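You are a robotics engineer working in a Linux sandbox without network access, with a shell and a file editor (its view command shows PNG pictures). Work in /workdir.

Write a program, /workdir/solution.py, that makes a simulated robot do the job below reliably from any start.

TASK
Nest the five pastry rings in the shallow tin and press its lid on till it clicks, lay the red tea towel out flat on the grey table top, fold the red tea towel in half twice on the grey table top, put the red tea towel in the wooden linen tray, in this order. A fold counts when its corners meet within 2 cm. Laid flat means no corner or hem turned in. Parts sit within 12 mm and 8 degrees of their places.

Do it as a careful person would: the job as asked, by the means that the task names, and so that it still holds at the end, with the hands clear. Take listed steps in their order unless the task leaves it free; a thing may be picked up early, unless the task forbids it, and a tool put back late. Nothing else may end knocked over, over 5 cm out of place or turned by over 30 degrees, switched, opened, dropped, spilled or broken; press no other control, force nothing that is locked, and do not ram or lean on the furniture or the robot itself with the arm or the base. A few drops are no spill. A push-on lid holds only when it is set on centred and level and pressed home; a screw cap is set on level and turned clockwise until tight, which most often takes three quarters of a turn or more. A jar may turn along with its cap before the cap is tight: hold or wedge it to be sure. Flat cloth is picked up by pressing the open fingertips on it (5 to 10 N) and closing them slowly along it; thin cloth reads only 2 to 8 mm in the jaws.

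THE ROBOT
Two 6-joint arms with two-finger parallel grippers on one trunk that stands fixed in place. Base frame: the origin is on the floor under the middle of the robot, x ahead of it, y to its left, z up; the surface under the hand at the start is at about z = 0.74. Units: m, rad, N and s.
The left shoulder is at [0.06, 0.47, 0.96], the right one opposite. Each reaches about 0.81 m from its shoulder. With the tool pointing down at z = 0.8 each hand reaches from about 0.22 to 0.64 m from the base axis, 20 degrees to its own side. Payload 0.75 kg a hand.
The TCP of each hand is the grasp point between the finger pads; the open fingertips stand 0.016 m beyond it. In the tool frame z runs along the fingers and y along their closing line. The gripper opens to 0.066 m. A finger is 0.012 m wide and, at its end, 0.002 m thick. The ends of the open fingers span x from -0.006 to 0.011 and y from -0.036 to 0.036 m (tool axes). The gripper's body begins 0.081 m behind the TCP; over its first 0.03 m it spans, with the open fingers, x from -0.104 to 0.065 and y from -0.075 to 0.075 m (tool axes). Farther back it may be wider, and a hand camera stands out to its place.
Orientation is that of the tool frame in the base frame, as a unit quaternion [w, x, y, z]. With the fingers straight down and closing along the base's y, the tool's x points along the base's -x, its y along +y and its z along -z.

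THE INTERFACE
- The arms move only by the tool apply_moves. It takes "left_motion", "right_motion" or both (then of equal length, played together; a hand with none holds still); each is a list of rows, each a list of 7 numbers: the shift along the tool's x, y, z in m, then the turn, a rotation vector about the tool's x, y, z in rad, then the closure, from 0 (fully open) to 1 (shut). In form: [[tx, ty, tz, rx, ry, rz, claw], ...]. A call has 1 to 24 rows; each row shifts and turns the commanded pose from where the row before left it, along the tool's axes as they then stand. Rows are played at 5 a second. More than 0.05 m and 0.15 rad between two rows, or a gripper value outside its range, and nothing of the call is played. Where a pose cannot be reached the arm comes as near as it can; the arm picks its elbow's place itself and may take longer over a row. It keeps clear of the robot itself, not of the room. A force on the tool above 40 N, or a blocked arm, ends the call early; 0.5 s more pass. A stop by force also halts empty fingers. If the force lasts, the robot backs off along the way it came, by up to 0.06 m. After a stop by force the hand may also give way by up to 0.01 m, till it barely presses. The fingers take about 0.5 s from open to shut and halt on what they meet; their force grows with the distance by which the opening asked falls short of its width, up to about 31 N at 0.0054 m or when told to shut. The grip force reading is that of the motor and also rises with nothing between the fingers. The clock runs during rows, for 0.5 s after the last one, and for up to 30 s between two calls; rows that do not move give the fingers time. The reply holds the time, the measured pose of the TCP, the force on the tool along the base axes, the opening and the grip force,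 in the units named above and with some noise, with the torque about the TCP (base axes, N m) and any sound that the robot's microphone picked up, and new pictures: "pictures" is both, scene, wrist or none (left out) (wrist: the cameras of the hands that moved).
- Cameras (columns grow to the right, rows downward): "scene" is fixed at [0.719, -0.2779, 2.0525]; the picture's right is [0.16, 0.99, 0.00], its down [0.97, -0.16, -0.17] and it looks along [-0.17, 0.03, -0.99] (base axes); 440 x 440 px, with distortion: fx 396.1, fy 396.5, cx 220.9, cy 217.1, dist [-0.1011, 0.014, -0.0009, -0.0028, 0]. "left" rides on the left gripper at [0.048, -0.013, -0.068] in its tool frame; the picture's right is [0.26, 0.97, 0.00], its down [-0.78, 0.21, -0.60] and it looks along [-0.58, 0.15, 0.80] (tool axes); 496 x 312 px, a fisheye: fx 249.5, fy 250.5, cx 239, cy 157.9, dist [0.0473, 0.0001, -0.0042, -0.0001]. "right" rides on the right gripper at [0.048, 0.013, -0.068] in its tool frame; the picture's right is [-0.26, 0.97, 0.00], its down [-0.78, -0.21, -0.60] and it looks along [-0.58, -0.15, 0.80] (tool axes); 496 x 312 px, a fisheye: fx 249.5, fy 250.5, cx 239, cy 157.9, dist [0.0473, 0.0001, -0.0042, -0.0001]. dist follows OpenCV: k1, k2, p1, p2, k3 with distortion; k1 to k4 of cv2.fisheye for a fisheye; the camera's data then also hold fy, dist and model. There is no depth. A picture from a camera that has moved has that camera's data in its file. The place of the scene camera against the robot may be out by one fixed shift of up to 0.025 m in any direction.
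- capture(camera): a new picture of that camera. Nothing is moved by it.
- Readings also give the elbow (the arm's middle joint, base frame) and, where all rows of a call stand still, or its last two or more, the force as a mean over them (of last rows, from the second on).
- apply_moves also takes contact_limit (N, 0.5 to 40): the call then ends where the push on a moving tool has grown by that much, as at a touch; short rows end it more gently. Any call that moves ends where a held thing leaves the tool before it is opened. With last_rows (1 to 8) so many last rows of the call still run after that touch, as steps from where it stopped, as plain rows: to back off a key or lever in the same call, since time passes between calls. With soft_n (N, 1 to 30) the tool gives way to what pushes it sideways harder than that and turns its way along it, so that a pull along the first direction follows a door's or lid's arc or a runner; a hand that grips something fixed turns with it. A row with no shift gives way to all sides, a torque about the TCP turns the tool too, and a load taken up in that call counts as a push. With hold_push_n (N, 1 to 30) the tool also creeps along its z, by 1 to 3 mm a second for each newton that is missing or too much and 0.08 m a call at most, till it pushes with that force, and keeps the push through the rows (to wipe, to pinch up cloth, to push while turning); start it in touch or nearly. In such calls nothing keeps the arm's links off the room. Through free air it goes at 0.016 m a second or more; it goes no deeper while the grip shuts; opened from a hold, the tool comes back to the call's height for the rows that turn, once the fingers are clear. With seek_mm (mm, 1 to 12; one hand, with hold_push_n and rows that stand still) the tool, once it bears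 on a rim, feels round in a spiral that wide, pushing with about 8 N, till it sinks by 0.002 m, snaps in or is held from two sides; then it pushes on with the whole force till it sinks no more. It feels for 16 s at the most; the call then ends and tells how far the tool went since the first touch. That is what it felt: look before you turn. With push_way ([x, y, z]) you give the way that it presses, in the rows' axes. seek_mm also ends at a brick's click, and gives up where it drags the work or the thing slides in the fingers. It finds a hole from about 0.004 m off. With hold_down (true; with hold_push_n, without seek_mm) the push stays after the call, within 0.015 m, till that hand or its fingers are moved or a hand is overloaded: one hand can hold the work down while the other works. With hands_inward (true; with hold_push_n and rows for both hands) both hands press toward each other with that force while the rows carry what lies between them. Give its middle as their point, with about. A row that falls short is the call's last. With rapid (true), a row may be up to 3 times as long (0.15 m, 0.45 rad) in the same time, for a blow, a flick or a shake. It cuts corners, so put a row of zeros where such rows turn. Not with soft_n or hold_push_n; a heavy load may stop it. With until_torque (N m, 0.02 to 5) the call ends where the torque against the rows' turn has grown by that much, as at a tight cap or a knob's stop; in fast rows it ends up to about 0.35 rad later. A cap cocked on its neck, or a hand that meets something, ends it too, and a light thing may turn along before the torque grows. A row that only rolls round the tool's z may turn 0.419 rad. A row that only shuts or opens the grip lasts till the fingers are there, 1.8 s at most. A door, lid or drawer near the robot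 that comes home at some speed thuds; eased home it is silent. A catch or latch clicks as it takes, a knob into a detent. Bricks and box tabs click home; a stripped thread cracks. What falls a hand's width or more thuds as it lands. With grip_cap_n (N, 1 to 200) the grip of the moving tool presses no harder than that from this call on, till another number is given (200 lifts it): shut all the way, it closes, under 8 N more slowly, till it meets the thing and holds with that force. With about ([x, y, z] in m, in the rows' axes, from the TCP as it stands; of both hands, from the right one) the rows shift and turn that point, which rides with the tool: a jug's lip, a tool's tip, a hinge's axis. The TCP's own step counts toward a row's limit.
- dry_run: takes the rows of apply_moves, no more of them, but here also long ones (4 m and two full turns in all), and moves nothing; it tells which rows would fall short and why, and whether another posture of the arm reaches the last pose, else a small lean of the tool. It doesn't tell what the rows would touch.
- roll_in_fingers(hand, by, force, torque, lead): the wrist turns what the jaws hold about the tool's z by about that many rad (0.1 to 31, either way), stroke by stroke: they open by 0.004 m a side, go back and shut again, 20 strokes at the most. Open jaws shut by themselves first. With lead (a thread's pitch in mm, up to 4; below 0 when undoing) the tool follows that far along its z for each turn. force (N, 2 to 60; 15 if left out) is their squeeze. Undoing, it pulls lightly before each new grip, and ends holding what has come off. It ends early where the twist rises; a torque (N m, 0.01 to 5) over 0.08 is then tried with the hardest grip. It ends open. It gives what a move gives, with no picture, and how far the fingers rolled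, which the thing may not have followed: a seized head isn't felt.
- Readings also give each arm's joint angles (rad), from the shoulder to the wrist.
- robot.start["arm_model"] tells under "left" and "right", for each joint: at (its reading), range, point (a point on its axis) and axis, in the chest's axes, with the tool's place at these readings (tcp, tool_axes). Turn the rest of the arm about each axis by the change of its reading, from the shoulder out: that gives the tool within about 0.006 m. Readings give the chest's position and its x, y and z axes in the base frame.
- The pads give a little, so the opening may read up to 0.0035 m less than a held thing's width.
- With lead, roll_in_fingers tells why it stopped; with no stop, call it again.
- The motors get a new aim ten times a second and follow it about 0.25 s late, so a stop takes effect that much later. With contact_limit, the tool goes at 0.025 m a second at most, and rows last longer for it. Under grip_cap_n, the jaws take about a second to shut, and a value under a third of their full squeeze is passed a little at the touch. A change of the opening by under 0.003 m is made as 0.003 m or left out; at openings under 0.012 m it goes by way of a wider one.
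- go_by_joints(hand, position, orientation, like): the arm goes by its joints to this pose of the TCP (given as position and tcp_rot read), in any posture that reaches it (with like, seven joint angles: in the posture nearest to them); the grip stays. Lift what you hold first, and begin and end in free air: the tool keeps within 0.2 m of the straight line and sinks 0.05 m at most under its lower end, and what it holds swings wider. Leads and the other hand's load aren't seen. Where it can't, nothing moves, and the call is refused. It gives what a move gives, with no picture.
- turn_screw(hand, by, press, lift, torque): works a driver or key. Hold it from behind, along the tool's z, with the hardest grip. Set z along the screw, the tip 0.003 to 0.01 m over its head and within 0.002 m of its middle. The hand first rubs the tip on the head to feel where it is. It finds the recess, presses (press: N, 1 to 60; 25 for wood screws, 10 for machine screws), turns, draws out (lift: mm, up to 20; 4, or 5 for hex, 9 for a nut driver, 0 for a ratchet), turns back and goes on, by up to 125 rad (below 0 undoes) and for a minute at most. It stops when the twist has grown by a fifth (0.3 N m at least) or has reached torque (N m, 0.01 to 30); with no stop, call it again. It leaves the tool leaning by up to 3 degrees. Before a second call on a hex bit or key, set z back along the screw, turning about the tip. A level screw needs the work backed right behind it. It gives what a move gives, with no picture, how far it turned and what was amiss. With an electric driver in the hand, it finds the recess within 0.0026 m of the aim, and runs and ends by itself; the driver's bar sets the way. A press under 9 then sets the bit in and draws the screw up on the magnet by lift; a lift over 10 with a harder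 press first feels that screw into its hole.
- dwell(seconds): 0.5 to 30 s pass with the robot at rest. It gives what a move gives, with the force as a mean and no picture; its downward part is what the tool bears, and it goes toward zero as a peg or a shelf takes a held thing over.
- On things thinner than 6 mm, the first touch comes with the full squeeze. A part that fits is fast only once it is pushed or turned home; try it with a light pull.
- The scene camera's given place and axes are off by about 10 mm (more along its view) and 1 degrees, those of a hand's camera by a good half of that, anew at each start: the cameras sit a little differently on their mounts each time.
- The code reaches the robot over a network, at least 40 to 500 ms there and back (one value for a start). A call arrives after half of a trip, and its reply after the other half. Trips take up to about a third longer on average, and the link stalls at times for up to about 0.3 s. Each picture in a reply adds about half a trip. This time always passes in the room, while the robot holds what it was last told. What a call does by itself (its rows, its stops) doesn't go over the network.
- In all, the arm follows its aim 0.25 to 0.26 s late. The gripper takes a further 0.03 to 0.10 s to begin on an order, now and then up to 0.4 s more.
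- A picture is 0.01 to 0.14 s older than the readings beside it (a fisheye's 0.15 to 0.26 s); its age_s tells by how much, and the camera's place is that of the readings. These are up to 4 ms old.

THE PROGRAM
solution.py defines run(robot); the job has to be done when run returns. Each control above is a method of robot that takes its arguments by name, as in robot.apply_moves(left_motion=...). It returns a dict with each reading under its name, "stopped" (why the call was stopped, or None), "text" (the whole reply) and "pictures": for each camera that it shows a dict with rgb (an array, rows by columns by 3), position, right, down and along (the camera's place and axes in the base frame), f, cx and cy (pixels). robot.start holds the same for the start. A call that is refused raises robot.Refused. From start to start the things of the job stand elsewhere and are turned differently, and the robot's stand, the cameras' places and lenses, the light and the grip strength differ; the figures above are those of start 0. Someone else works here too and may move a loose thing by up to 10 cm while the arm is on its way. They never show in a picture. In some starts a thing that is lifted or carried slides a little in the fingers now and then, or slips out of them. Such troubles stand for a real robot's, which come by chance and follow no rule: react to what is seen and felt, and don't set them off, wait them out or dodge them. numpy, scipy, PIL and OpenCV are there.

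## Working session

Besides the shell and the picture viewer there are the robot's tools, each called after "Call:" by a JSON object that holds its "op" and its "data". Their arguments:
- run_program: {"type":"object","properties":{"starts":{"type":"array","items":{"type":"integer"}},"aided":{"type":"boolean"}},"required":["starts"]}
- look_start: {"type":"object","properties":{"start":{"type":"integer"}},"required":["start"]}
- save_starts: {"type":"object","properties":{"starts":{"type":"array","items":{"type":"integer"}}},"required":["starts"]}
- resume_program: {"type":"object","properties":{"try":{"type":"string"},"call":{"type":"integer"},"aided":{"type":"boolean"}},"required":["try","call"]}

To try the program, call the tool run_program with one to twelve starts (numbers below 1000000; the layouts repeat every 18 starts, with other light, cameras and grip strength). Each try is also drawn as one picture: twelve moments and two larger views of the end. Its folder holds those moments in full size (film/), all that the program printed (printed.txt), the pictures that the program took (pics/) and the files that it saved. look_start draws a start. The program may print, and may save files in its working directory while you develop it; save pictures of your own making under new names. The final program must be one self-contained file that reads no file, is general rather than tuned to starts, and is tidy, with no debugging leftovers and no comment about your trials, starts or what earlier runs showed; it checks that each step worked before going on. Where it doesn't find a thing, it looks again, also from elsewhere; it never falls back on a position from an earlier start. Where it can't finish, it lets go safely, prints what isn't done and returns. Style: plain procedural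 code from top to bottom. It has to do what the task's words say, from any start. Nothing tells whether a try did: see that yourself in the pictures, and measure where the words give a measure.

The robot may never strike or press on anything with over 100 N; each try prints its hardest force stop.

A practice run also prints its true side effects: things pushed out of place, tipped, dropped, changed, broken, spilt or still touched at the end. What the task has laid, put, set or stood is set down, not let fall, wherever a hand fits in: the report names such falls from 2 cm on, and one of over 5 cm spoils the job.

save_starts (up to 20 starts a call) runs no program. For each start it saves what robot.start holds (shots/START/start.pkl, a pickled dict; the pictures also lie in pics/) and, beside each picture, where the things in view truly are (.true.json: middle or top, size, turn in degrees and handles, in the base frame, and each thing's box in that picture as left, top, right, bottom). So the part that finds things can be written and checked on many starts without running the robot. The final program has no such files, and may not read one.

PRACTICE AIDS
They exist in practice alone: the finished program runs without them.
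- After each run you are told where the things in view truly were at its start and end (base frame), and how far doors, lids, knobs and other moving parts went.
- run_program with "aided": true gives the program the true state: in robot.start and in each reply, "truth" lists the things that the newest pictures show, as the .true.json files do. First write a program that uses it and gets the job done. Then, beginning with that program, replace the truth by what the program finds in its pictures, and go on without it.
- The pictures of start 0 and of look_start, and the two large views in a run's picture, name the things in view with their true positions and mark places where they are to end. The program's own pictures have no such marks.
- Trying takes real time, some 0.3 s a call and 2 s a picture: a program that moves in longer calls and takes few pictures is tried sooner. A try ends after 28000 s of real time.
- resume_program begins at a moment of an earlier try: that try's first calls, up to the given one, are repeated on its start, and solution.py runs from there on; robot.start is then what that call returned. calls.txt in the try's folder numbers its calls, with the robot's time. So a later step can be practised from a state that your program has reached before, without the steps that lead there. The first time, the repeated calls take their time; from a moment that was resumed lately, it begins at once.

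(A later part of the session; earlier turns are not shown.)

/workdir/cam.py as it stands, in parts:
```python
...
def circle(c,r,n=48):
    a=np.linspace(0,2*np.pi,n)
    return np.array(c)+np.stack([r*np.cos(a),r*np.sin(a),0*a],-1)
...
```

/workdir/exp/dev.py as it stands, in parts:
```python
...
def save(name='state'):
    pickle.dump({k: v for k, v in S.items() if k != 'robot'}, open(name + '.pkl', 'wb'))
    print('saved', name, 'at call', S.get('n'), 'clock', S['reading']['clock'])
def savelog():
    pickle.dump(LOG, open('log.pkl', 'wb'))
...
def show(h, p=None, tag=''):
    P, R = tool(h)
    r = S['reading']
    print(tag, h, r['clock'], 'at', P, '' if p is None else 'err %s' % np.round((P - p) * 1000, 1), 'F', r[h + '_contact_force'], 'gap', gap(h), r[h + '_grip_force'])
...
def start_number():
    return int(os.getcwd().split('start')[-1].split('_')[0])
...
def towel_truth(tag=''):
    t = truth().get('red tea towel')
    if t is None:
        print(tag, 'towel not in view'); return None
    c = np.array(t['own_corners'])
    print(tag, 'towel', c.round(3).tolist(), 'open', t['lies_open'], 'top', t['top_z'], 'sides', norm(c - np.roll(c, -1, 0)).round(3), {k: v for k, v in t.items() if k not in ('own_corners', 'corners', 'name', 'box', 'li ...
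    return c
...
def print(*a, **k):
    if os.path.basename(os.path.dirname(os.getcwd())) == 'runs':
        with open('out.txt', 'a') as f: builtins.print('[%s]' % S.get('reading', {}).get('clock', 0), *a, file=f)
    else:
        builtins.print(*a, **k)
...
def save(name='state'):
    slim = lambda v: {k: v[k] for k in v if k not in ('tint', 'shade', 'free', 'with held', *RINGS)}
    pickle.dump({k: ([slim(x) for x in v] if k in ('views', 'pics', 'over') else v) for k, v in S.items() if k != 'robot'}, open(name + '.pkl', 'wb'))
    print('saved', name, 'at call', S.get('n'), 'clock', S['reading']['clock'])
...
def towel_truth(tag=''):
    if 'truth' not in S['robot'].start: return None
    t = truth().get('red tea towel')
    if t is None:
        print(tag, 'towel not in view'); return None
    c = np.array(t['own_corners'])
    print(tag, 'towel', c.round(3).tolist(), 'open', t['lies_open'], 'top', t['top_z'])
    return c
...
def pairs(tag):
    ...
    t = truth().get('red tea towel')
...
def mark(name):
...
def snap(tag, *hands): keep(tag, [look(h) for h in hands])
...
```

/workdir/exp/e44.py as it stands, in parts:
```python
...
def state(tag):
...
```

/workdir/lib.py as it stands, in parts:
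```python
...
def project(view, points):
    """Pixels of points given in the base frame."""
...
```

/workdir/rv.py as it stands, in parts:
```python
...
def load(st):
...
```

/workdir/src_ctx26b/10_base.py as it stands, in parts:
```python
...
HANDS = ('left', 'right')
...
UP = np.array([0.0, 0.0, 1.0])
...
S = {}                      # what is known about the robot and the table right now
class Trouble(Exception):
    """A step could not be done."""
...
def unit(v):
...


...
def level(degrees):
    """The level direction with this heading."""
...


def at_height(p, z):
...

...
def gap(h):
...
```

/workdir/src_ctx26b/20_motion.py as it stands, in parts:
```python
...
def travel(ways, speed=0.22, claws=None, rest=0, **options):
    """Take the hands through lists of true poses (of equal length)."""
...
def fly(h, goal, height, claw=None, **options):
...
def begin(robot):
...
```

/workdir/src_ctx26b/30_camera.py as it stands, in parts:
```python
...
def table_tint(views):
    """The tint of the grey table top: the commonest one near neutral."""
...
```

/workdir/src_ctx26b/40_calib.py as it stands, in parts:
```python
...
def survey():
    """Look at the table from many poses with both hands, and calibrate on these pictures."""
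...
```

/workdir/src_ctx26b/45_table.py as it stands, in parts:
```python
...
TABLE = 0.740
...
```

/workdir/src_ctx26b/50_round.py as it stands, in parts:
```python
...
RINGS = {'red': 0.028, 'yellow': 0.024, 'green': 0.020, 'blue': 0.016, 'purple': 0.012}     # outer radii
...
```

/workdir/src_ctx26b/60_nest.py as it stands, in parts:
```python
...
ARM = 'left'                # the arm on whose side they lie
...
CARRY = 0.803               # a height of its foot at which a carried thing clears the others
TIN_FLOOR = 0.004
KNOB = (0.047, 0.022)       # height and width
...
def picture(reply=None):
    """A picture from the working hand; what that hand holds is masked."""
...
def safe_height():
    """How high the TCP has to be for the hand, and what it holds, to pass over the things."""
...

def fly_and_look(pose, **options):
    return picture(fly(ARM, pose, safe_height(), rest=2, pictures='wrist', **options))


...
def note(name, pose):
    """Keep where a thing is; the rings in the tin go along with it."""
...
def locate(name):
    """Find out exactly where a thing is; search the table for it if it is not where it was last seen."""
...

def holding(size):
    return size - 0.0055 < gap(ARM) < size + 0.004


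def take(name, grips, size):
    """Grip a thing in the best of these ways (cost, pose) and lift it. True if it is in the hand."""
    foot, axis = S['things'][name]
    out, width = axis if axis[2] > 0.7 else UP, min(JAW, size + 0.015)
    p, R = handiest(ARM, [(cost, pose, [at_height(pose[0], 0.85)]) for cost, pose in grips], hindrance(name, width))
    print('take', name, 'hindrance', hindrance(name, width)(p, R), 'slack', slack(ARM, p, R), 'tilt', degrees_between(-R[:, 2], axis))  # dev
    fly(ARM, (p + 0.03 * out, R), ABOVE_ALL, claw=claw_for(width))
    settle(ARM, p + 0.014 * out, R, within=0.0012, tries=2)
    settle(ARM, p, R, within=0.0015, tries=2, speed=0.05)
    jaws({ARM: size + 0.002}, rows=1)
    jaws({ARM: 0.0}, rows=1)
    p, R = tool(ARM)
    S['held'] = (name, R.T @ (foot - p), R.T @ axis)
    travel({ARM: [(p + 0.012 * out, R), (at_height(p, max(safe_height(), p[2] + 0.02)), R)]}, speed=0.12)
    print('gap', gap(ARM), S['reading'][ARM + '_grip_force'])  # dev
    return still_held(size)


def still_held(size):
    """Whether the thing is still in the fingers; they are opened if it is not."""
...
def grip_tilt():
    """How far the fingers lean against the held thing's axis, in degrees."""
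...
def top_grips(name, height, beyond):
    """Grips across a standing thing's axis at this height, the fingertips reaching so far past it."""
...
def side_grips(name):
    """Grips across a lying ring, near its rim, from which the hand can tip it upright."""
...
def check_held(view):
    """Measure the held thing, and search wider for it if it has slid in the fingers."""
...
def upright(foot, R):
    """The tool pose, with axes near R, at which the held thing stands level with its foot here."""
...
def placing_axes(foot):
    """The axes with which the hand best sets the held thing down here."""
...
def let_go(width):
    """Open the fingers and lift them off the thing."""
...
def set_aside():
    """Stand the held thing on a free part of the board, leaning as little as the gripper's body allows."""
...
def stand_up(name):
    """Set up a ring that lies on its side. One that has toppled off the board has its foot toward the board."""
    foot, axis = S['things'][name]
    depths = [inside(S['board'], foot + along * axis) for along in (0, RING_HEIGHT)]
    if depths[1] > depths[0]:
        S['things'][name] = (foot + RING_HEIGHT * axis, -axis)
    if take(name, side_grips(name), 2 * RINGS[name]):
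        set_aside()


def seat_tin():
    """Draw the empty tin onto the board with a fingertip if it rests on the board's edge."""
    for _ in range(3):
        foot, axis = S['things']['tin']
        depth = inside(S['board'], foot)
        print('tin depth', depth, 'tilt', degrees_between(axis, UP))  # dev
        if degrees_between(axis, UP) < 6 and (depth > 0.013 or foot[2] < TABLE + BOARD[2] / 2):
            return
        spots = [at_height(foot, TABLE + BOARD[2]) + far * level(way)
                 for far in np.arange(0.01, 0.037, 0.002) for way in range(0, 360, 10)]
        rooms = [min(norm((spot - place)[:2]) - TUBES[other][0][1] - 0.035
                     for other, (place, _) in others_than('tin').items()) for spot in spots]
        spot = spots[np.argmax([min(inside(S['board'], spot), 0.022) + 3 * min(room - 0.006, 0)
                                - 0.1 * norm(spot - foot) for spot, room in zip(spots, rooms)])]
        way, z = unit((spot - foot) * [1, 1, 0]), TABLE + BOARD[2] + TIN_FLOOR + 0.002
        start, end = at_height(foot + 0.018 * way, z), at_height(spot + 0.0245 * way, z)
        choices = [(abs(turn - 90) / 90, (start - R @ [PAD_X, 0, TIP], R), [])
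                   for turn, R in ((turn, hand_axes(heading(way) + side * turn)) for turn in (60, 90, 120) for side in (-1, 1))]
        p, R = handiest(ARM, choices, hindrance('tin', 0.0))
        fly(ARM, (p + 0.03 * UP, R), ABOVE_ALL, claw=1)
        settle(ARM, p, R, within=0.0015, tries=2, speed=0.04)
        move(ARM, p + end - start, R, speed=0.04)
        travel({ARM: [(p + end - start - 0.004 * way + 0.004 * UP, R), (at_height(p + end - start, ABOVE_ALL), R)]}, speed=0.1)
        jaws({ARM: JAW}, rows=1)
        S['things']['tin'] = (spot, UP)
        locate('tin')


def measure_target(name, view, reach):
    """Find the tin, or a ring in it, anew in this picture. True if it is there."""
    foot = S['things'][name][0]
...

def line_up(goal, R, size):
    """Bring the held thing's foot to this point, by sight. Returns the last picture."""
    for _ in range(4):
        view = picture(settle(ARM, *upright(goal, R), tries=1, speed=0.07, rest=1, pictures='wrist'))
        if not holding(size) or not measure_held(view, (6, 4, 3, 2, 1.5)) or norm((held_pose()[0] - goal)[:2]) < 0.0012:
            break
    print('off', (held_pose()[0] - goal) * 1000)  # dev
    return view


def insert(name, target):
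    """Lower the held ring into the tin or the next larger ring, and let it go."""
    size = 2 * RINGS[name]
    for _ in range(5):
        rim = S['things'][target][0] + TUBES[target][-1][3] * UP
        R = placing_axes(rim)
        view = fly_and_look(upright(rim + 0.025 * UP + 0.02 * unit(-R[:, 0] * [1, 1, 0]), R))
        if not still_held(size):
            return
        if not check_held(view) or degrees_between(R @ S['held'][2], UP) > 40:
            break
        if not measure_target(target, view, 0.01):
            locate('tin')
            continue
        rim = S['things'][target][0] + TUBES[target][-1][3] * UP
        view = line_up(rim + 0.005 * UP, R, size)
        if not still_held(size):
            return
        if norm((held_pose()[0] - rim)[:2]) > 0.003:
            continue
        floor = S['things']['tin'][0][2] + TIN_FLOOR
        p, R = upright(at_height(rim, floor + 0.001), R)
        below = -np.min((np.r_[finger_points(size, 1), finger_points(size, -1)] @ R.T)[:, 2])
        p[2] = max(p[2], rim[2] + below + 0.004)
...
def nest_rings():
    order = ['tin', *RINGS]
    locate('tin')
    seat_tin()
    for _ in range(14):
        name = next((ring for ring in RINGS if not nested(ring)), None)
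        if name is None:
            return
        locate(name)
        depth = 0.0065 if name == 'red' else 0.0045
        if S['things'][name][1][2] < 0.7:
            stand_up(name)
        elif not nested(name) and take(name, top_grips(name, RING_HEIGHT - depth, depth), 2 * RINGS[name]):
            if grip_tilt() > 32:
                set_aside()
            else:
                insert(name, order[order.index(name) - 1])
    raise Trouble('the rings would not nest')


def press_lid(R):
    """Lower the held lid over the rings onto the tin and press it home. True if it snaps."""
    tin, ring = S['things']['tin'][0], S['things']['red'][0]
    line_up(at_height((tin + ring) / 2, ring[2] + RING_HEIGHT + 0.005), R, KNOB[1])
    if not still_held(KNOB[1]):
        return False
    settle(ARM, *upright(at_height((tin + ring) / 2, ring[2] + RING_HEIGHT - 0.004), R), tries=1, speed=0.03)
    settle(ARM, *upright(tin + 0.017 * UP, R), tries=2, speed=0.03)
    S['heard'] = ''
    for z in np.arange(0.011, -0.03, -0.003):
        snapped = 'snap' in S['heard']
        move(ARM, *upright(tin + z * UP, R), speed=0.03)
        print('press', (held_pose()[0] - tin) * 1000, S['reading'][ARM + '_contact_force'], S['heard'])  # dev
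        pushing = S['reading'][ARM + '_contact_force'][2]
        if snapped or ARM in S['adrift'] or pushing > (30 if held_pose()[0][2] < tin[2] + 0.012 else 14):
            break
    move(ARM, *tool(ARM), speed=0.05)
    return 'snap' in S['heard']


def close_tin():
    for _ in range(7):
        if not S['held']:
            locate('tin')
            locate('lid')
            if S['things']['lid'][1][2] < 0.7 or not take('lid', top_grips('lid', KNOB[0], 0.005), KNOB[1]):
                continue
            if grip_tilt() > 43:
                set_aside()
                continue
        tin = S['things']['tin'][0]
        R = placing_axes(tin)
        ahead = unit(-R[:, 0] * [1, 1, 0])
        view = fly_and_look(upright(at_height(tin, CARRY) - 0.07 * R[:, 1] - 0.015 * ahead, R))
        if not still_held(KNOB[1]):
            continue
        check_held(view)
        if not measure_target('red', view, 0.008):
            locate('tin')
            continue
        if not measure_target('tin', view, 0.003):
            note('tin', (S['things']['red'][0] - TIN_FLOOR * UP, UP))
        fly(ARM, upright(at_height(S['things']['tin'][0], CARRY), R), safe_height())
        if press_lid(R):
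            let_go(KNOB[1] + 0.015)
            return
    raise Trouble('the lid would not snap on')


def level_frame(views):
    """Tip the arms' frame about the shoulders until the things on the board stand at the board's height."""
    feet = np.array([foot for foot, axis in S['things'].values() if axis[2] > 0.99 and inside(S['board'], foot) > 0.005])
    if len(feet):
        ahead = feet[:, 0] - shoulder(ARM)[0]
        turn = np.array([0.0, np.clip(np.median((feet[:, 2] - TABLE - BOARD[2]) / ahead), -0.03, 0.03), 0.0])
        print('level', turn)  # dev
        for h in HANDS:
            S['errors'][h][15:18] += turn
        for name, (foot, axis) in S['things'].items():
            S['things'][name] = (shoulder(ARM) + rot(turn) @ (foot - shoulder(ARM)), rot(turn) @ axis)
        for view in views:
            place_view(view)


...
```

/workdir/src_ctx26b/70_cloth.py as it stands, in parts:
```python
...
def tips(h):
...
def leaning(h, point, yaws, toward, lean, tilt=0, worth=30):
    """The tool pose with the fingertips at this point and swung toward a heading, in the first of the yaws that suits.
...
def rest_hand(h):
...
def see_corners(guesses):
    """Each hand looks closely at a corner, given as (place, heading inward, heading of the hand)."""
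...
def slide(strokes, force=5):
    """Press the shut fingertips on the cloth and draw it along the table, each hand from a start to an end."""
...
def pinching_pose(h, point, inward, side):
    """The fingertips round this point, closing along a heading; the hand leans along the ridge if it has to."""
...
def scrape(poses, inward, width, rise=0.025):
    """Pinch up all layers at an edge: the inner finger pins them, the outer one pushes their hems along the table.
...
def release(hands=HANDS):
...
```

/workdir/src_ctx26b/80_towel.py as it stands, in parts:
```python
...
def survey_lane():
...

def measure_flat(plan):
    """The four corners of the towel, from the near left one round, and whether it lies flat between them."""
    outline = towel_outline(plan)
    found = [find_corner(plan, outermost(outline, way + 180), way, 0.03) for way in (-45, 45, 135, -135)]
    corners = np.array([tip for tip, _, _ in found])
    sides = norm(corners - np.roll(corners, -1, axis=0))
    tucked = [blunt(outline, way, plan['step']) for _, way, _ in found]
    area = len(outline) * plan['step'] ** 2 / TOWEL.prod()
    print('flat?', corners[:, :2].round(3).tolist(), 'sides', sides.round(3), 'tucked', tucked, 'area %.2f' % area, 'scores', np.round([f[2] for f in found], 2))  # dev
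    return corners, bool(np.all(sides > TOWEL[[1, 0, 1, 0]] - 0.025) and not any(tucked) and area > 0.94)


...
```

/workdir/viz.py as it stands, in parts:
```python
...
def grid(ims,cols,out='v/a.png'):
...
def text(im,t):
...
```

View /workdir/v/b.png

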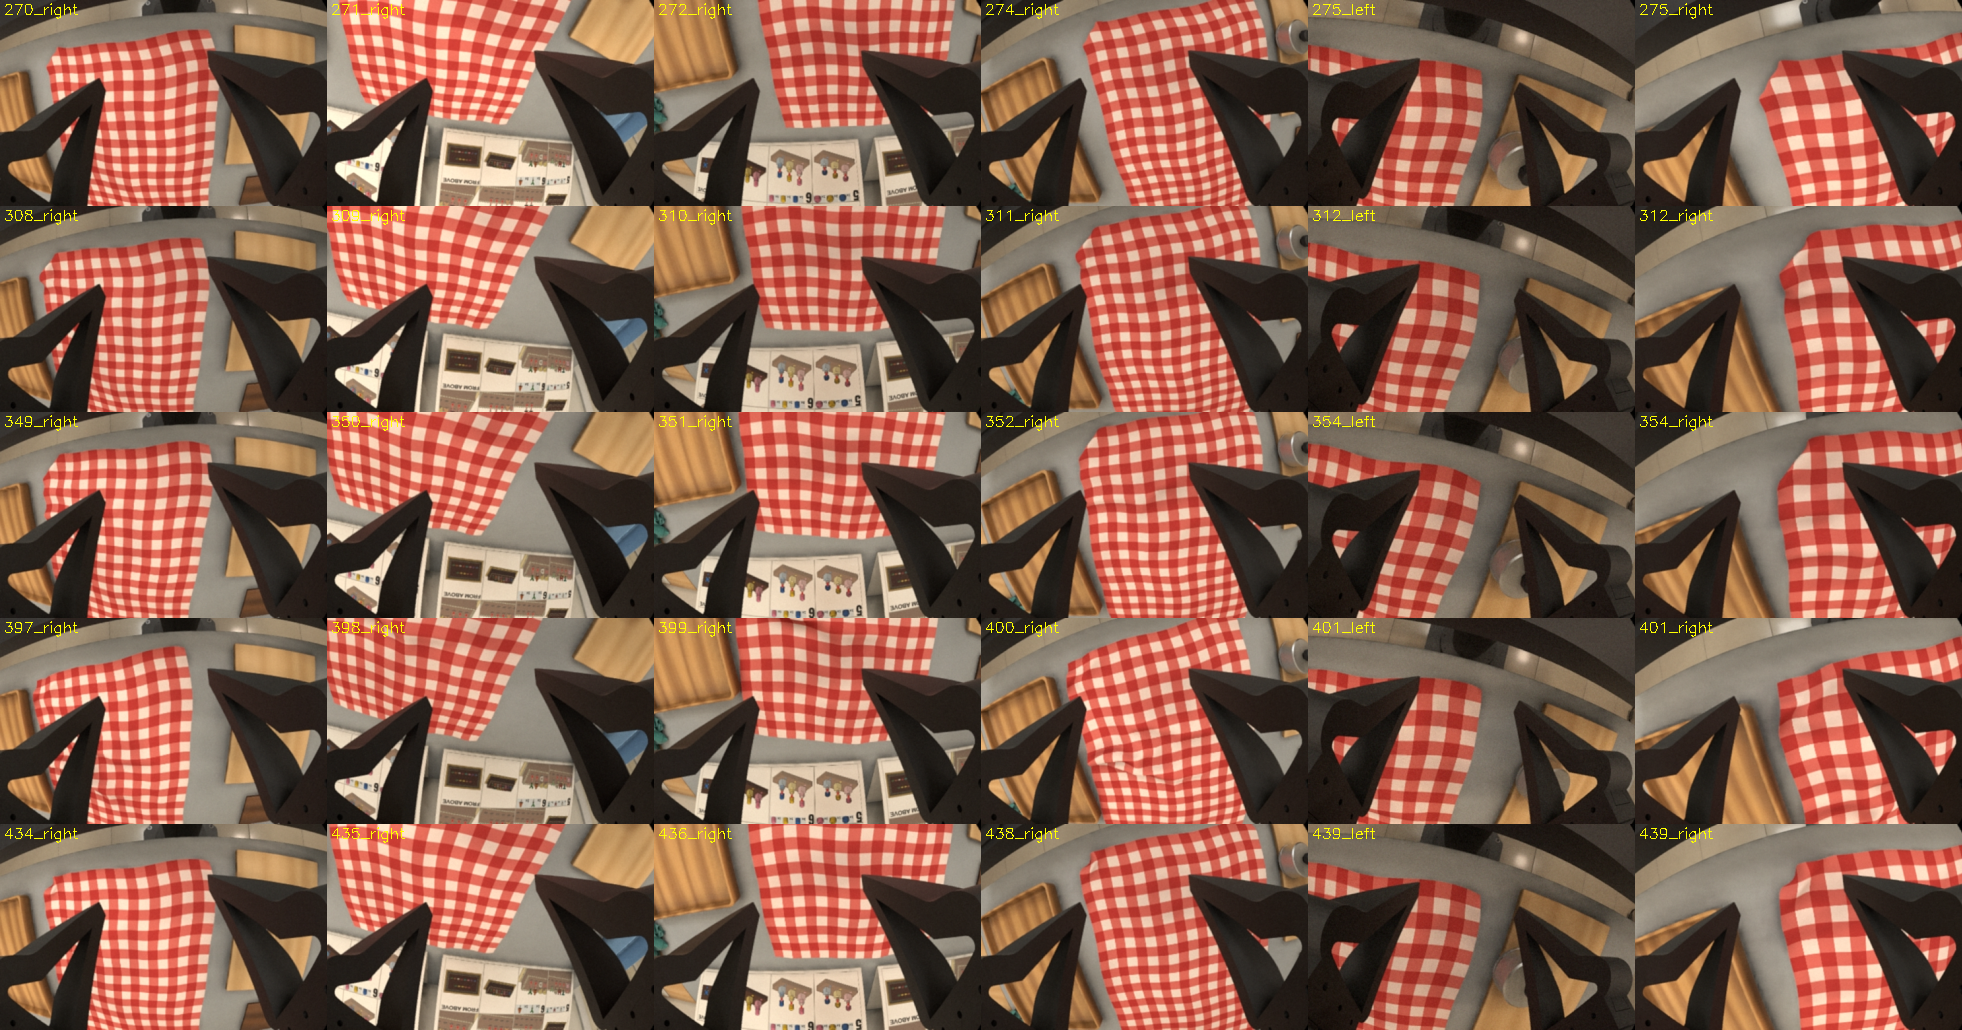

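View /workdir/v/a.png

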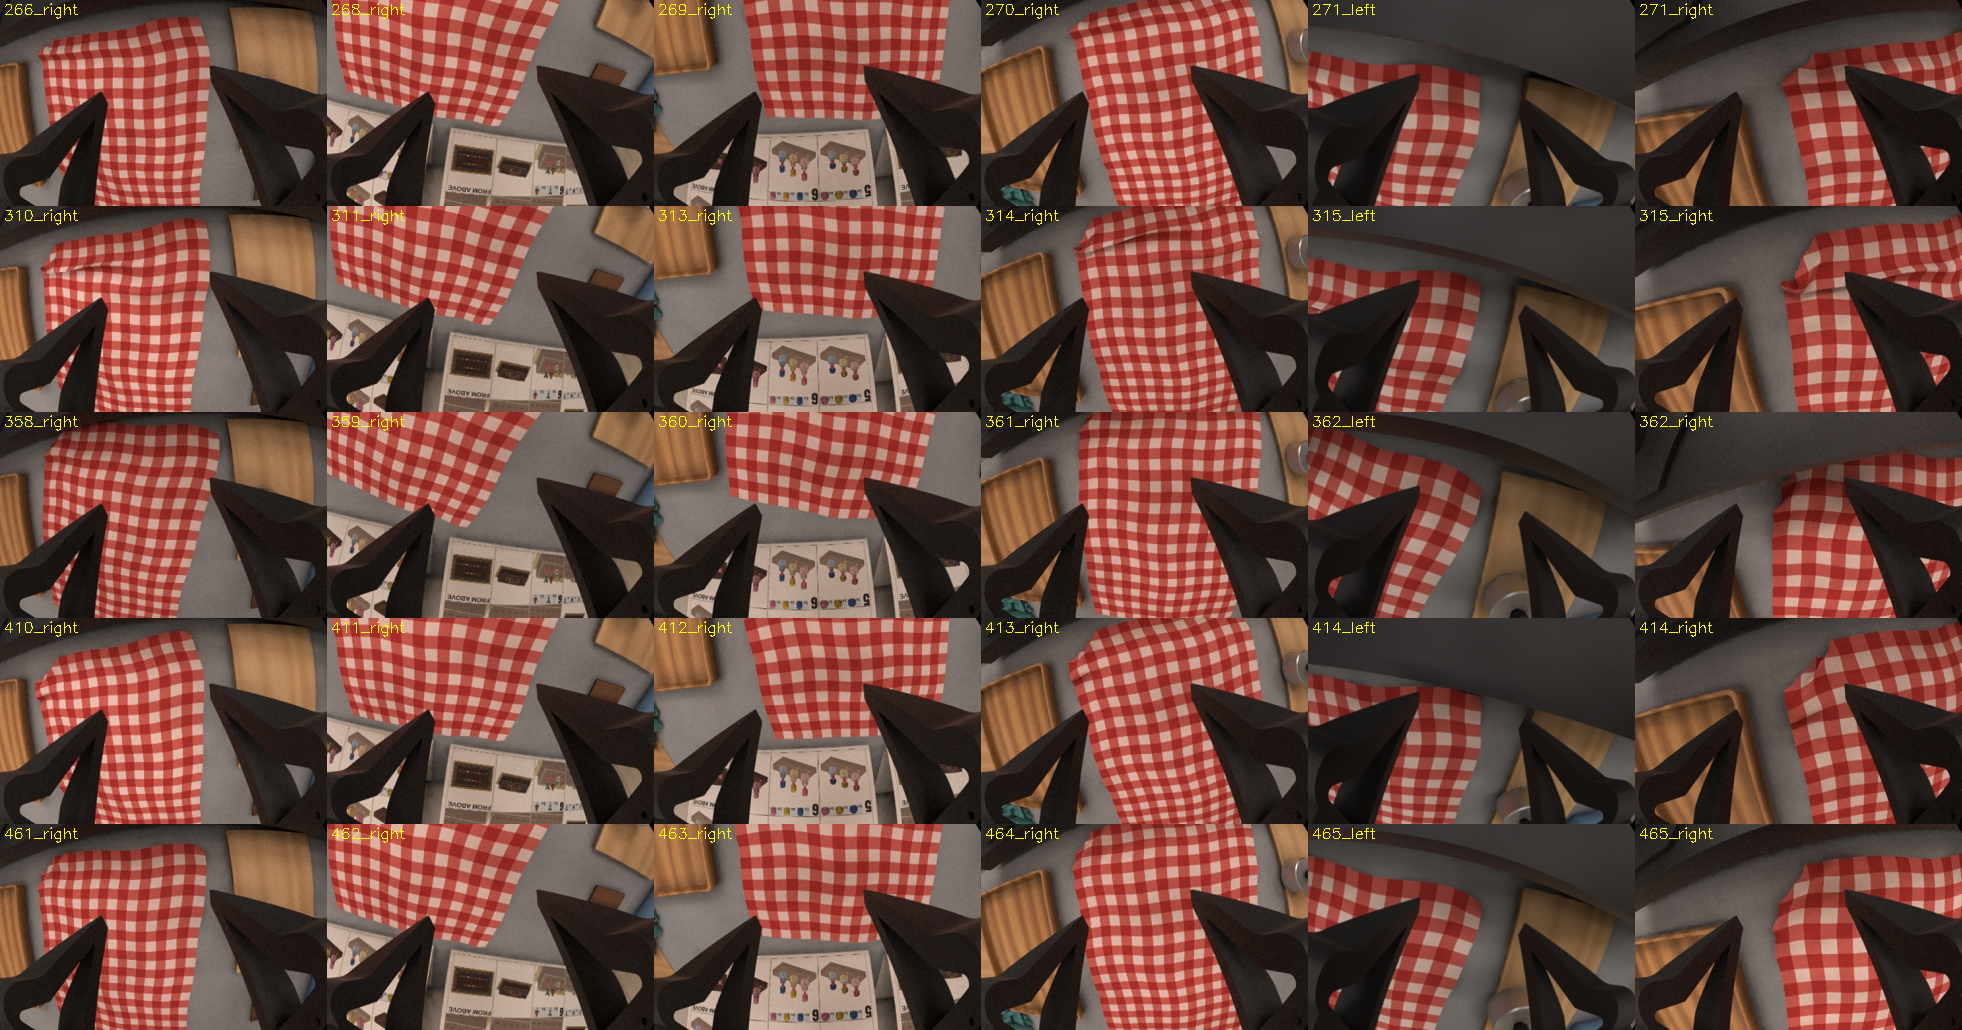

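```bash
cd /workdir; python3 - <<'E'
p='src/60_nest.py'; s=open(p).read()
s=s.replace('''def fly_and_look(pose, **options):
    return picture(fly(ARM, pose, safe_height(), rest=2, pictures='wrist', **options))
''','''def fly_and_look(pose):
    reply = fly(ARM, pose, safe_height(), rest=2, pictures='wrist')
    return picture(None if S['held'] and not still_held() else reply)
''')
s=s.replace('''def holding(size):
    return size - 0.0055 < gap(ARM) < size + 0.004
''','''def grip_size(name):
    return 2 * RINGS[name] if name in RINGS else KNOB[1]


def holding():
    return -0.0055 < gap(ARM) - grip_size(S['held'][0]) < 0.004
''')
s=s.replace("def take(name, grips, size):","def take(name, grips):")
s=s.replace("""    foot, axis = S['things'][name]
    out, width =""","""    (foot, axis), size = S['things'][name], grip_size(name)
    out, width =""")
s=s.replace("still_held(size)","still_held()").replace("still_held(KNOB[1])","still_held()").replace("holding(size)","holding()")
s=s.replace("side_grips(name), 2 * RINGS[name])","side_grips(name))").replace("depth, depth), 2 * RINGS[name])","depth, depth))").replace("0.005), KNOB[1]):","0.005)):")
s=s.replace("def line_up(goal, R, size):","def line_up(goal, R):").replace("line_up(rim + 0.005 * UP, R, size)","line_up(rim + 0.005 * UP, R)").replace("0.005), R, KNOB[1])","0.005), R)")
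s=s.replace("    size = 2 * RINGS[name]\n    for _ in range(5):\n","    size = grip_size(name)\n    for _ in range(5):\n")
s=s.replace("""            locate('tin')
            continue
        rim = S['things'][target][0]""","""            locate('tin')
            if not still_held():
                return
            continue
        rim = S['things'][target][0]""")
old=s[s.index("def close_tin"):s.index("def level_frame")]
new='''def sight_tin(R):
    """Measure the held lid and, looking past it, the filled tin. True if the lid is held and the tin is there."""
    for aside in (0.07, 0.095):
        spot = at_height(S['things']['tin'][0], CARRY) - aside * R[:, 1] + 0.015 * unit(R[:, 0] * [1, 1, 0])
        view = fly_and_look(upright(spot, R))
        if not still_held():
            return False
        check_held(view)
        if measure_target('red', view, 0.008):
            if not measure_target('tin', view, 0.003):
                note('tin', (S['things']['red'][0] - TIN_FLOOR * UP, UP))
            return True
    return False


def close_tin():
    for _ in range(7):
        if not S['held']:
            locate('tin')
            locate('lid')
            if S['things']['lid'][1][2] < 0.7 or not take('lid', top_grips('lid', KNOB[0], 0.005)):
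                continue
        R = placing_axes(S['things']['tin'][0]) if grip_tilt() < 43 else None
        if R is not None and sight_tin(R):
            fly(ARM, upright(at_height(S['things']['tin'][0], CARRY), R), safe_height())
            if still_held() and press_lid(R):
                let_go(KNOB[1] + 0.015)
                return
        elif still_held():
            set_aside()
    raise Trouble('the lid would not snap on')


'''
s=s.replace(old,new)
open(p,'w').write(s)

p='src/80_towel.py'; s=open(p).read()
s=s.replace('''def measure_flat(plan):''','''def turn_out_corner(tip):
    """Free the near right corner, whose tip lies tucked under: lift the cloth behind it until the tip hangs,
    trail the tip along the table as it comes down, then press it flat and draw it back to its place."""
    h, inward, width = 'right', level(45), 0.056
    if scrape({h: pinching_pose(h, tip + 0.076 * inward, 45, -90)}, {h: inward}, width, 0):
        start = at_height(tips(h), TABLE)
        pairs('deep pinch'); mark('deep pinch'); snap('deep pinch', h)  # dev
        for marks in (((0, 0.03, 15), (-0.025, 0.05, 40)), ((-0.02, 0.028, 40), (0, 0.014, 35), (0.02, 0.006, 25))):
            travel({h: [leaning(h, start + along * inward + z * UP, [-45], -135, lean, worth=3) for along, z, lean in marks]}, speed=0.08)
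            towel_truth('trail'); snap('trail', h); show(h)  # dev
    release([h])
    found = see_corners({h: (tip + 0.04 * inward, 45, 0)})[h][0]
    towel_truth('released %s' % found)  # dev
    slide({h: (found + 0.014 * inward, tip + 0.01 * inward)})


def measure_flat(plan):''')
open(p,'w').write(s)
E
grep -n "fly_and_look(" src/*.py | grep "=" | grep -v "view = \|views" ; grep -n "def mark\|def snap\|def pairs\|def keep\|def stack" -A7 exp/dev.py | cut -c1-220; python3 - <<'E'
import json
for n in (235,270,274,275): print(n, {k:v for k,v in json.load(open('/workdir/runs/138_start101/pics/%d_right.json'%n)).items() if k in('clock','age_s','time','position')})
E
sed -n '215,262p' runs/138_start101/calls.txt | tr '\n' ';'; cat exp/e78.py | head -30
```

```text
73:def keep_chart(plan, corners=()):
74-    views = S.get('charted'); views = views if isinstance(views, list) else [views]
75-    P = plan['points']; best = np.zeros(P.shape[:2]); im = np.zeros(P.shape[:2] + (3,), np.uint8)
76-    for v in views:
77-        uv = project(v, P); d = v['place'] - P; w = ((sample(v['free'], uv) > 0.99) + 1e-3) * d[..., 2] / norm(d) ** 3
78-        m = w > best; im[m] = sample(v['rgb'], uv)[m]; best = np.maximum(best, w)
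79-    im = im[:, :, ::-1].copy(); c = (plan['cloth'] > 0.55).astype(np.uint8)
80-    im[(c - cv2.erode(c, disc(1))) > 0] = (0, 255, 0)
--
109:def pairs(tag):
110-    if 'truth' not in S['robot'].start: return None
111-    t = truth().get('red tea towel')
112-    if t is None: print(tag, 'not seen'); return
113-    c = np.array(t['own_corners']); mm = lambda v: (v * 1000).round().astype(int).tolist()
114-    print(tag, 'A-D', mm(c[0] - c[3]), 'B-C', mm(c[1] - c[2]), 'C', mm(c[2]), 'D', mm(c[3]), 'top', t['top_z'], 'open', t['lies_open'], 'spread', round(1000 * max(norm(a - b) for a in c for b in c)))
115-    S.setdefault('pairs', []).append((tag, S['reading']['clock'], c, {h: tips(h) for h in HANDS}))
116-    return c
117:def mark(name):
118-    print('MARK', name, S['reading']['clock'])
119-import traceback
120-mm = lambda v: (np.asarray(v) * 1000).round().astype(int).tolist()
121:def keep(tag, views):
122-    for v in views: S.setdefault('pics', []).append(dict(v, clock=S['reading']['clock'], tag=tag))
123:def snap(tag, *hands): keep(tag, [look(h) for h in hands])
124:def stack(tag):
125-    c = pairs(tag)
126-    if c is not None: print('STACK', tag, 'A,B,C from D', mm(c - c[3])[:3], 'spread', round(1000 * max(norm(a - b) for a in c for b in c)), 'xy', round(1000 * max(norm((a - b)[:2]) for a in c for b in c)))
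127-    return c
128-def seen(found): return {h: (f[0].round(4).tolist(), round(f[1]), round(float(f[2]), 2)) for h, f in found.items()}
129-def save(name='state'):
130-    slim = lambda v: {k: v[k] for k in v if k not in ('tint', 'shade', 'free', 'with held', *RINGS)}
131-    pickle.dump({k: ([slim(x) for x in v] if k in ('views', 'pics', 'over') else v) for k, v in S.items() if k not in ('robot', 'charted', 'close up')}, open(name + '.pkl', 'wb'))
--
133:def keep(tag, views):
134-    for v in views: S.setdefault('pics', []).append(dict({k: v[k] for k in v if k not in ('tint', 'shade', 'free', 'with held', *RINGS)}, clock=S['reading']['clock'], tag=tag))
135-
136-def on_plane(view, uv, z):
137-    """Where the rays of these pixels meet the level plane at height z."""
138-    d = bearings(view, np.asarray(uv, float)) @ view['axes'].T
139-    return view['place'] + d * ((z - view['place'][2]) / np.minimum(d[..., 2], -1e-3))[..., None]
140-
235 {'position': [0.2511, -0.2674, 0.9361], 'age_s': 0.202}
270 {'position': [0.2984, -0.0324, 1.0407], 'age_s': 0.185}
274 {'position': [0.3416, -0.1909, 1.0446], 'age_s': 0.188}
275 {'position': [0.2462, -0.2471, 0.9374], 'age_s': 0.174}
215 529.8 s apply_moves;216 532.7 s apply_moves;217 538.4 s apply_moves;218 539.6 s apply_moves;219 542.1 s apply_moves;220 547.5 s apply_moves;221 549.4 s apply_moves;222 551.2 s apply_moves;223 553.6 s apply_moves;224 555.2 s apply_moves;225 556.5 s apply_moves;226 557.7 s apply_moves;227 558.7 s apply_moves;228 560.5 s apply_moves;229 562.7 s apply_moves;230 566.9 s apply_moves;231 571.6 s apply_moves;232 575.0 s apply_moves;233 577.9 s apply_moves;234 581.6 s apply_moves;235 585.6 s apply_moves;236 589.6 s apply_moves;237 591.2 s apply_moves;238 592.4 s apply_moves;239 594.6 s apply_moves;240 596.2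 s apply_moves;241 597.4 s apply_moves;242 598.4 s apply_moves;243 599.4 s apply_moves;244 600.4 s apply_moves;245 601.3 s apply_moves;246 603.8 s apply_moves;247 606.3 s apply_moves;248 607.4 s apply_moves;249 608.6 s apply_moves;250 609.7 s apply_moves;251 611.7 s apply_moves;252 614.9 s apply_moves;253 620.6 s apply_moves;254 621.8 s apply_moves;255 624.4 s apply_moves;256 629.6 s apply_moves;257 631.6 s apply_moves;258 633.3 s apply_moves;259 635.8 s apply_moves;260 637.4 s apply_moves;261 638.8 s apply_moves;262 640.0 s apply_moves;def cache_calibration(): pass
def run(robot):
    prepare(robot); S['limit'] = 600; S['variant'] = 1 - start_number() % 2; S['pics'] = []
    try:
        skip_rings(); S['views'] = []; clear_lane()
        corners = spread_towel(); mark('flat')
        put_away(*second_fold(*first_fold(corners)))
        print('DONE')
    except Exception:
        print('Error', traceback.format_exc()[-500:])
    save(); savelog()
```

```bash
cd /workdir; cat > exp/e81.py <<'E'
def run(robot):
    begin(robot)
    S['limit'] = robot.start['clock'] + 200; S['variant'] = 0; S['pics'] = []; S['tag'] = 'untuck'
    path = '/workdir/cal/r%d.pkl' % start_number()
    try:
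        if os.path.exists(path):
            S.update(pickle.load(open(path, 'rb')))
        else:
            views = survey()
            S['grey'] = {h: table_tint([view for view in views if view['hand'] == h]) for h in HANDS}
            pickle.dump({k: S[k] for k in ('errors', 'mount', 'fingers', 'grey')}, open(path, 'wb'))
        S['lane'] = -0.135
        rest_hand('left')
        towel_truth('before')
        for k in range(2):
            _, plan = survey_lane()
            corners, flat = measure_flat(plan)
            if flat: break
            turn_out_corner(corners[1])
            towel_truth('after')
            see_corners({'right': (corners[1], 45, 0)})
        print('DONE')
    except Exception:
        print('Error', traceback.format_exc()[-700:])
    save(); savelog()
E
./build.sh exp/e81.py; grep -n "def prepare" -A14 exp/dev.py; diff src_ctx26b/60_nest.py src/60_nest.py | grep '^>' | head -70; grep -n "fly_and_look" src/*.py
```

```text
87:def prepare(robot):
88-    quick(robot)
89-    S['grey'] = {h: table_tint([v for v in S['views'] if v['hand'] == h]) for h in HANDS}
90-    for v in S['views']: develop(v)
91-def towel_truth(tag=''):
92-    if 'truth' not in S['robot'].start: return None
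93-    t = truth().get('red tea towel')
94-    if t is None:
95-        print(tag, 'towel not in view'); return None
96-    c = np.array(t['own_corners'])
97-    print(tag, 'towel', c.round(3).tolist(), 'open', t['lies_open'], 'top', t['top_z'])
98-    return c
99-def skip_rings():
100-    S['board'] = find_slab(BOARD, S['views'], (0.1, -0.1), (0.7, 0.5))
101-    import json, glob
> def fly_and_look(pose):
>     reply = fly(ARM, pose, safe_height(), rest=2, pictures='wrist')
>     return picture(None if S['held'] and not still_held() else reply)
> def grip_size(name):
>     return 2 * RINGS[name] if name in RINGS else KNOB[1]
> def holding():
>     return -0.0055 < gap(ARM) - grip_size(S['held'][0]) < 0.004
> 
> 
> def take(name, grips):
>     (foot, axis), size = S['things'][name], grip_size(name)
>     return still_held()
> def still_held():
>     if S['held'] and not holding():
>     if take(name, side_grips(name)):
> def line_up(goal, R):
>         if not holding() or not measure_held(view, (6, 4, 3, 2, 1.5)) or norm((held_pose()[0] - goal)[:2]) < 0.0012:
>     size = grip_size(name)
>         if not still_held():
>             if not still_held():
>                 return
>         view = line_up(rim + 0.005 * UP, R)
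>         if not still_held():
>         elif not nested(name) and take(name, top_grips(name, RING_HEIGHT - depth, depth)):
>     line_up(at_height((tin + ring) / 2, ring[2] + RING_HEIGHT + 0.005), R)
>     if not still_held():
> def sight_tin(R):
>     """Measure the held lid and, looking past it, the filled tin. True if the lid is held and the tin is there."""
>     for aside in (0.07, 0.095):
>         spot = at_height(S['things']['tin'][0], CARRY) - aside * R[:, 1] + 0.015 * unit(R[:, 0] * [1, 1, 0])
>         view = fly_and_look(upright(spot, R))
>         if not still_held():
>             return False
>         check_held(view)
>         if measure_target('red', view, 0.008):
>             if not measure_target('tin', view, 0.003):
>                 note('tin', (S['things']['red'][0] - TIN_FLOOR * UP, UP))
>             return True
>     return False
> 
> 
>             if S['things']['lid'][1][2] < 0.7 or not take('lid', top_grips('lid', KNOB[0], 0.005)):
>         R = placing_axes(S['things']['tin'][0]) if grip_tilt() < 43 else None
>         if R is not None and sight_tin(R):
>             fly(ARM, upright(at_height(S['things']['tin'][0], CARRY), R), safe_height())
>             if still_held() and press_lid(R):
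>                 let_go(KNOB[1] + 0.015)
>                 return
>         elif still_held():
>             set_aside()
src/60_nest.py:47:def fly_and_look(pose):
src/60_nest.py:56:        views.append(fly_and_look((viewing(ARM, np.array([x + abs(shift) / 2, y + shift, 0.75]), R, 0.27), R)))
src/60_nest.py:96:    return fly_and_look(handiest(ARM, choices))
src/60_nest.py:356:        view = fly_and_look(upright(rim + 0.025 * UP + 0.02 * unit(-R[:, 0] * [1, 1, 0]), R))
src/60_nest.py:435:        view = fly_and_look(upright(spot, R))
```

Call:
{"op": "resume_program", "data": {"try": "138_start101", "call": 231, "aided": true}}

```text
start 101: the program ran to its end; ended at 771 s after 88 calls; force stops 0; side effects: none; picture: runs/139_start101/film.png
truly, at the start (base frame, m): shallow tin middle [0.332, 0.1, 0.759], turned 13.0 degrees; purple pastry ring middle [0.261, 0.174, 0.767], turned -63.0 degrees; blue pastry ring middle [0.249, 0.092, 0.767], turned -169.0 degrees; green pastry ring middle [0.375, 0.183, 0.767], turned -49.0 degrees; yellow pastry ring middle [0.377, 0.275, 0.762], turned -71.0 degrees; red pastry ring middle [0.484, 0.217, 0.767], turned 163.0 degrees; deep tin lid middle [0.629, 0.218, 0.771], turned -122.0 degrees; red tea towel middle [0.437, -0.121, 0.757], its own corners [[0.315, -0.047, 0.77], [0.35, -0.241, 0.741], [0.578, -0.209, 0.755], [0.561, -0.054, 0.741]], 25% lying open; grey table top top [0.598, -0.123, 0.74], turned -90.0 degrees; linen tray top [0.441, -0.479, 0.746], turned -88.0 degrees; pastry board middle [0.363, 0.165, 0.746], turned -92.0 degrees; wooden coaster middle [0.583, 0.167, 0.744], turned -92.0 degrees; blue washing tub middle [0.651, 0.38, 0.772], turned -91.0 degrees; wooden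 linen tray middle [0.441, -0.479, 0.757], turned -88.0 degrees
truly, at the end (base frame, m): shallow tin middle [0.33, 0.1, 0.759], turned 14.0 degrees; deep tin lid middle [0.33, 0.1, 0.784], turned -148.0 degrees; red tea towel middle [0.447, -0.16, 0.743], its own corners [[0.182, -0.023, 0.723], [0.261, -0.284, 0.742], [0.707, -0.319, 0.741], [0.68, 0.031, 0.743]], 95% lying open; grey table top top [0.598, -0.123, 0.74], turned -90.0 degrees; linen tray top [0.443, -0.507, 0.746], turned -88.0 degrees; pastry board middle [0.363, 0.165, 0.746], turned -92.0 degrees; wooden linen tray middle [0.443, -0.507, 0.757], turned -88.0 degrees; wooden coaster middle [0.583, 0.167, 0.744], turned -92.0 degrees; blue washing tub middle [0.651, 0.38, 0.772], turned -91.0 degrees
```

```bash
cd /workdir; cat runs/139_start101/out.txt | cut -c1-260; cat pt.py | head -30
```

```text
[634.1] before towel [[0.233, 0.03, 0.741], [0.267, -0.278, 0.741], [0.747, -0.306, 0.741], [0.741, 0.046, 0.744]] open 1.0 top 0.748
[647.6] flat? [[0.24, 0.029], [0.236, -0.279], [0.749, -0.308], [0.749, 0.04]] sides [0.308 0.514 0.348 0.509] tucked [np.False_, np.True_, np.False_, np.False_] area 0.99 scores [0.91 0.8  0.82 0.95]
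[670.6] scraped [0] [('right', 0.0022, 24.1)]
[670.6] deep pinch A-D [-511, -21, -2] B-C [-457, 67, 0] C [745, -306, 741] D [737, 45, 743] top 0.76 open 0.97 spread 615
[670.6] MARK deep pinch 670.6
[674.0] trail towel [[0.201, 0.004, 0.741], [0.292, -0.24, 0.742], [0.726, -0.313, 0.741], [0.711, 0.039, 0.743]] open 0.94 top 0.802
[674.0]  right 674.0 at [ 0.2956 -0.2206  0.8017]  F [-5.9, -5.5, 2.5] gap 0.0022 23.4
[677.1] trail towel [[0.201, 0.004, 0.741], [0.308, -0.233, 0.741], [0.726, -0.313, 0.741], [0.711, 0.039, 0.743]] open 0.92 top 0.761
[677.1]  right 677.1 at [ 0.3265 -0.1932  0.7597]  F [6.9, 5.6, -4.9] gap 0.0022 24.5
[685.9] released [ 0.2834 -0.2273  0.743 ] towel [[0.201, 0.004, 0.741], [0.313, -0.227, 0.745], [0.726, -0.313, 0.741], [0.711, 0.039, 0.743]] open 0.91 top 0.761
[693.8] backing off right -9.600000000000001
[698.6] after towel [[0.201, 0.004, 0.741], [0.266, -0.281, 0.741], [0.726, -0.313, 0.741], [0.711, 0.039, 0.743]] open 0.97 top 0.761
[716.7] flat? [[0.211, 0.003], [0.234, -0.283], [0.73, -0.314], [0.721, 0.032]] sides [0.287 0.498 0.347 0.511] tucked [np.False_, np.True_, np.False_, np.False_] area 0.97 scores [0.68 0.76 0.91 0.94]
[737.3] scraped [0] [('right', 0.0022, 23.8)]
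[737.3] deep pinch A-D [-510, -34, -2] B-C [-432, 62, 0] C [726, -313, 741] D [711, 39, 743] top 0.767 open 0.94 spread 614
[737.3] MARK deep pinch 737.3
[740.7] trail towel [[0.182, -0.022, 0.722], [0.29, -0.239, 0.741], [0.706, -0.32, 0.741], [0.68, 0.031, 0.743]] open 0.89 top 0.81
[740.7]  right 740.7 at [ 0.2923 -0.2241  0.8015]  F [-6.4, -6.4, 2.0] gap 0.0022 24.4
[743.9] trail towel [[0.18, -0.023, 0.724], [0.309, -0.238, 0.741], [0.706, -0.32, 0.741], [0.68, 0.031, 0.743]] open 0.87 top 0.772
[743.9]  right 743.9 at [ 0.3246 -0.1966  0.7612]  F [6.6, 6.2, -4.4] gap 0.0022 24.2
[757.2] released [ 0.273  -0.2332  0.743 ] towel [[0.18, -0.024, 0.724], [0.304, -0.235, 0.745], [0.706, -0.32, 0.741], [0.68, 0.031, 0.743]] open 0.87 top 0.763
[767.1] after towel [[0.182, -0.023, 0.723], [0.261, -0.284, 0.742], [0.707, -0.319, 0.741], [0.68, 0.031, 0.743]] open 0.95 top 0.768
[770.3] DONE
[770.3] saved state at call 71 clock 770.3
import sys,glob,pickle,os
from viz import *
# pt.py cols scale 'tag[:hand],tag..' RUN...   (turned upright, last of each tag and hand)
cols=int(sys.argv[1]); sc=float(sys.argv[2]); ims=[]
for r in sys.argv[4:]:
  for d in sorted(glob.glob('runs/%s*'%r)):
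    if not os.path.exists(d+'/state.pkl'): continue
    P=pickle.load(open(d+'/state.pkl','rb'))['pics']
    for t in sys.argv[3].split(','):
        tag,_,hand=t.partition(':'); m=[p for p in P if p.get('tag')==tag and p['hand'].startswith(hand)]
        im=m[-1]['rgb'][:312,:,::-1] if m else np.zeros((312,496,3),np.uint8)
        ims.append(text(cv2.resize(np.ascontiguousarray(im[::-1,::-1]),None,fx=sc,fy=sc,interpolation=cv2.INTER_AREA if sc<1 else cv2.INTER_CUBIC),'%s %s'%(d[5:].replace('_start','/'),t)))
grid(ims,cols)
```

```bash
cd /workdir; cat > t201.py <<'E'
import sys,pickle,cv2,numpy as np
from lib import *
from viz import text,grid
st=pickle.load(open(sys.argv[1]+'/state.pkl','rb')); S.update(st)
log=pickle.load(open(sys.argv[1]+'/log.pkl','rb'))
tr=[(l['r']['clock'],np.array([t for t in l['r']['truth'] if t['name']=='red tea towel'][0]['own_corners'])[1]) for l in log if l['r'].get('truth') and 'clock' in l['r'] and any(t['name']=='red tea towel' for t in l['r']['truth'])]
ims=[]
for v in st['pics']:
    im=cv2.resize(v['rgb'][:,:,::-1].copy(),None,fx=2,fy=2,interpolation=cv2.INTER_CUBIC)
    if tr:
        b=min(tr,key=lambda t:abs(t[0]-v['clock']))[1]; u=project(v,b)*2; cv2.circle(im,(int(u[0]),int(u[1])),4,(0,255,0),1)
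    im=np.ascontiguousarray(im[30:470,240:760])
    ims.append(text(im,'%s %.0f'%(v['tag'],v['clock'])))
grid(ims[:int(sys.argv[2])],4)
E
python3 t201.py runs/139_start101 12
```

```text
(no output)
```

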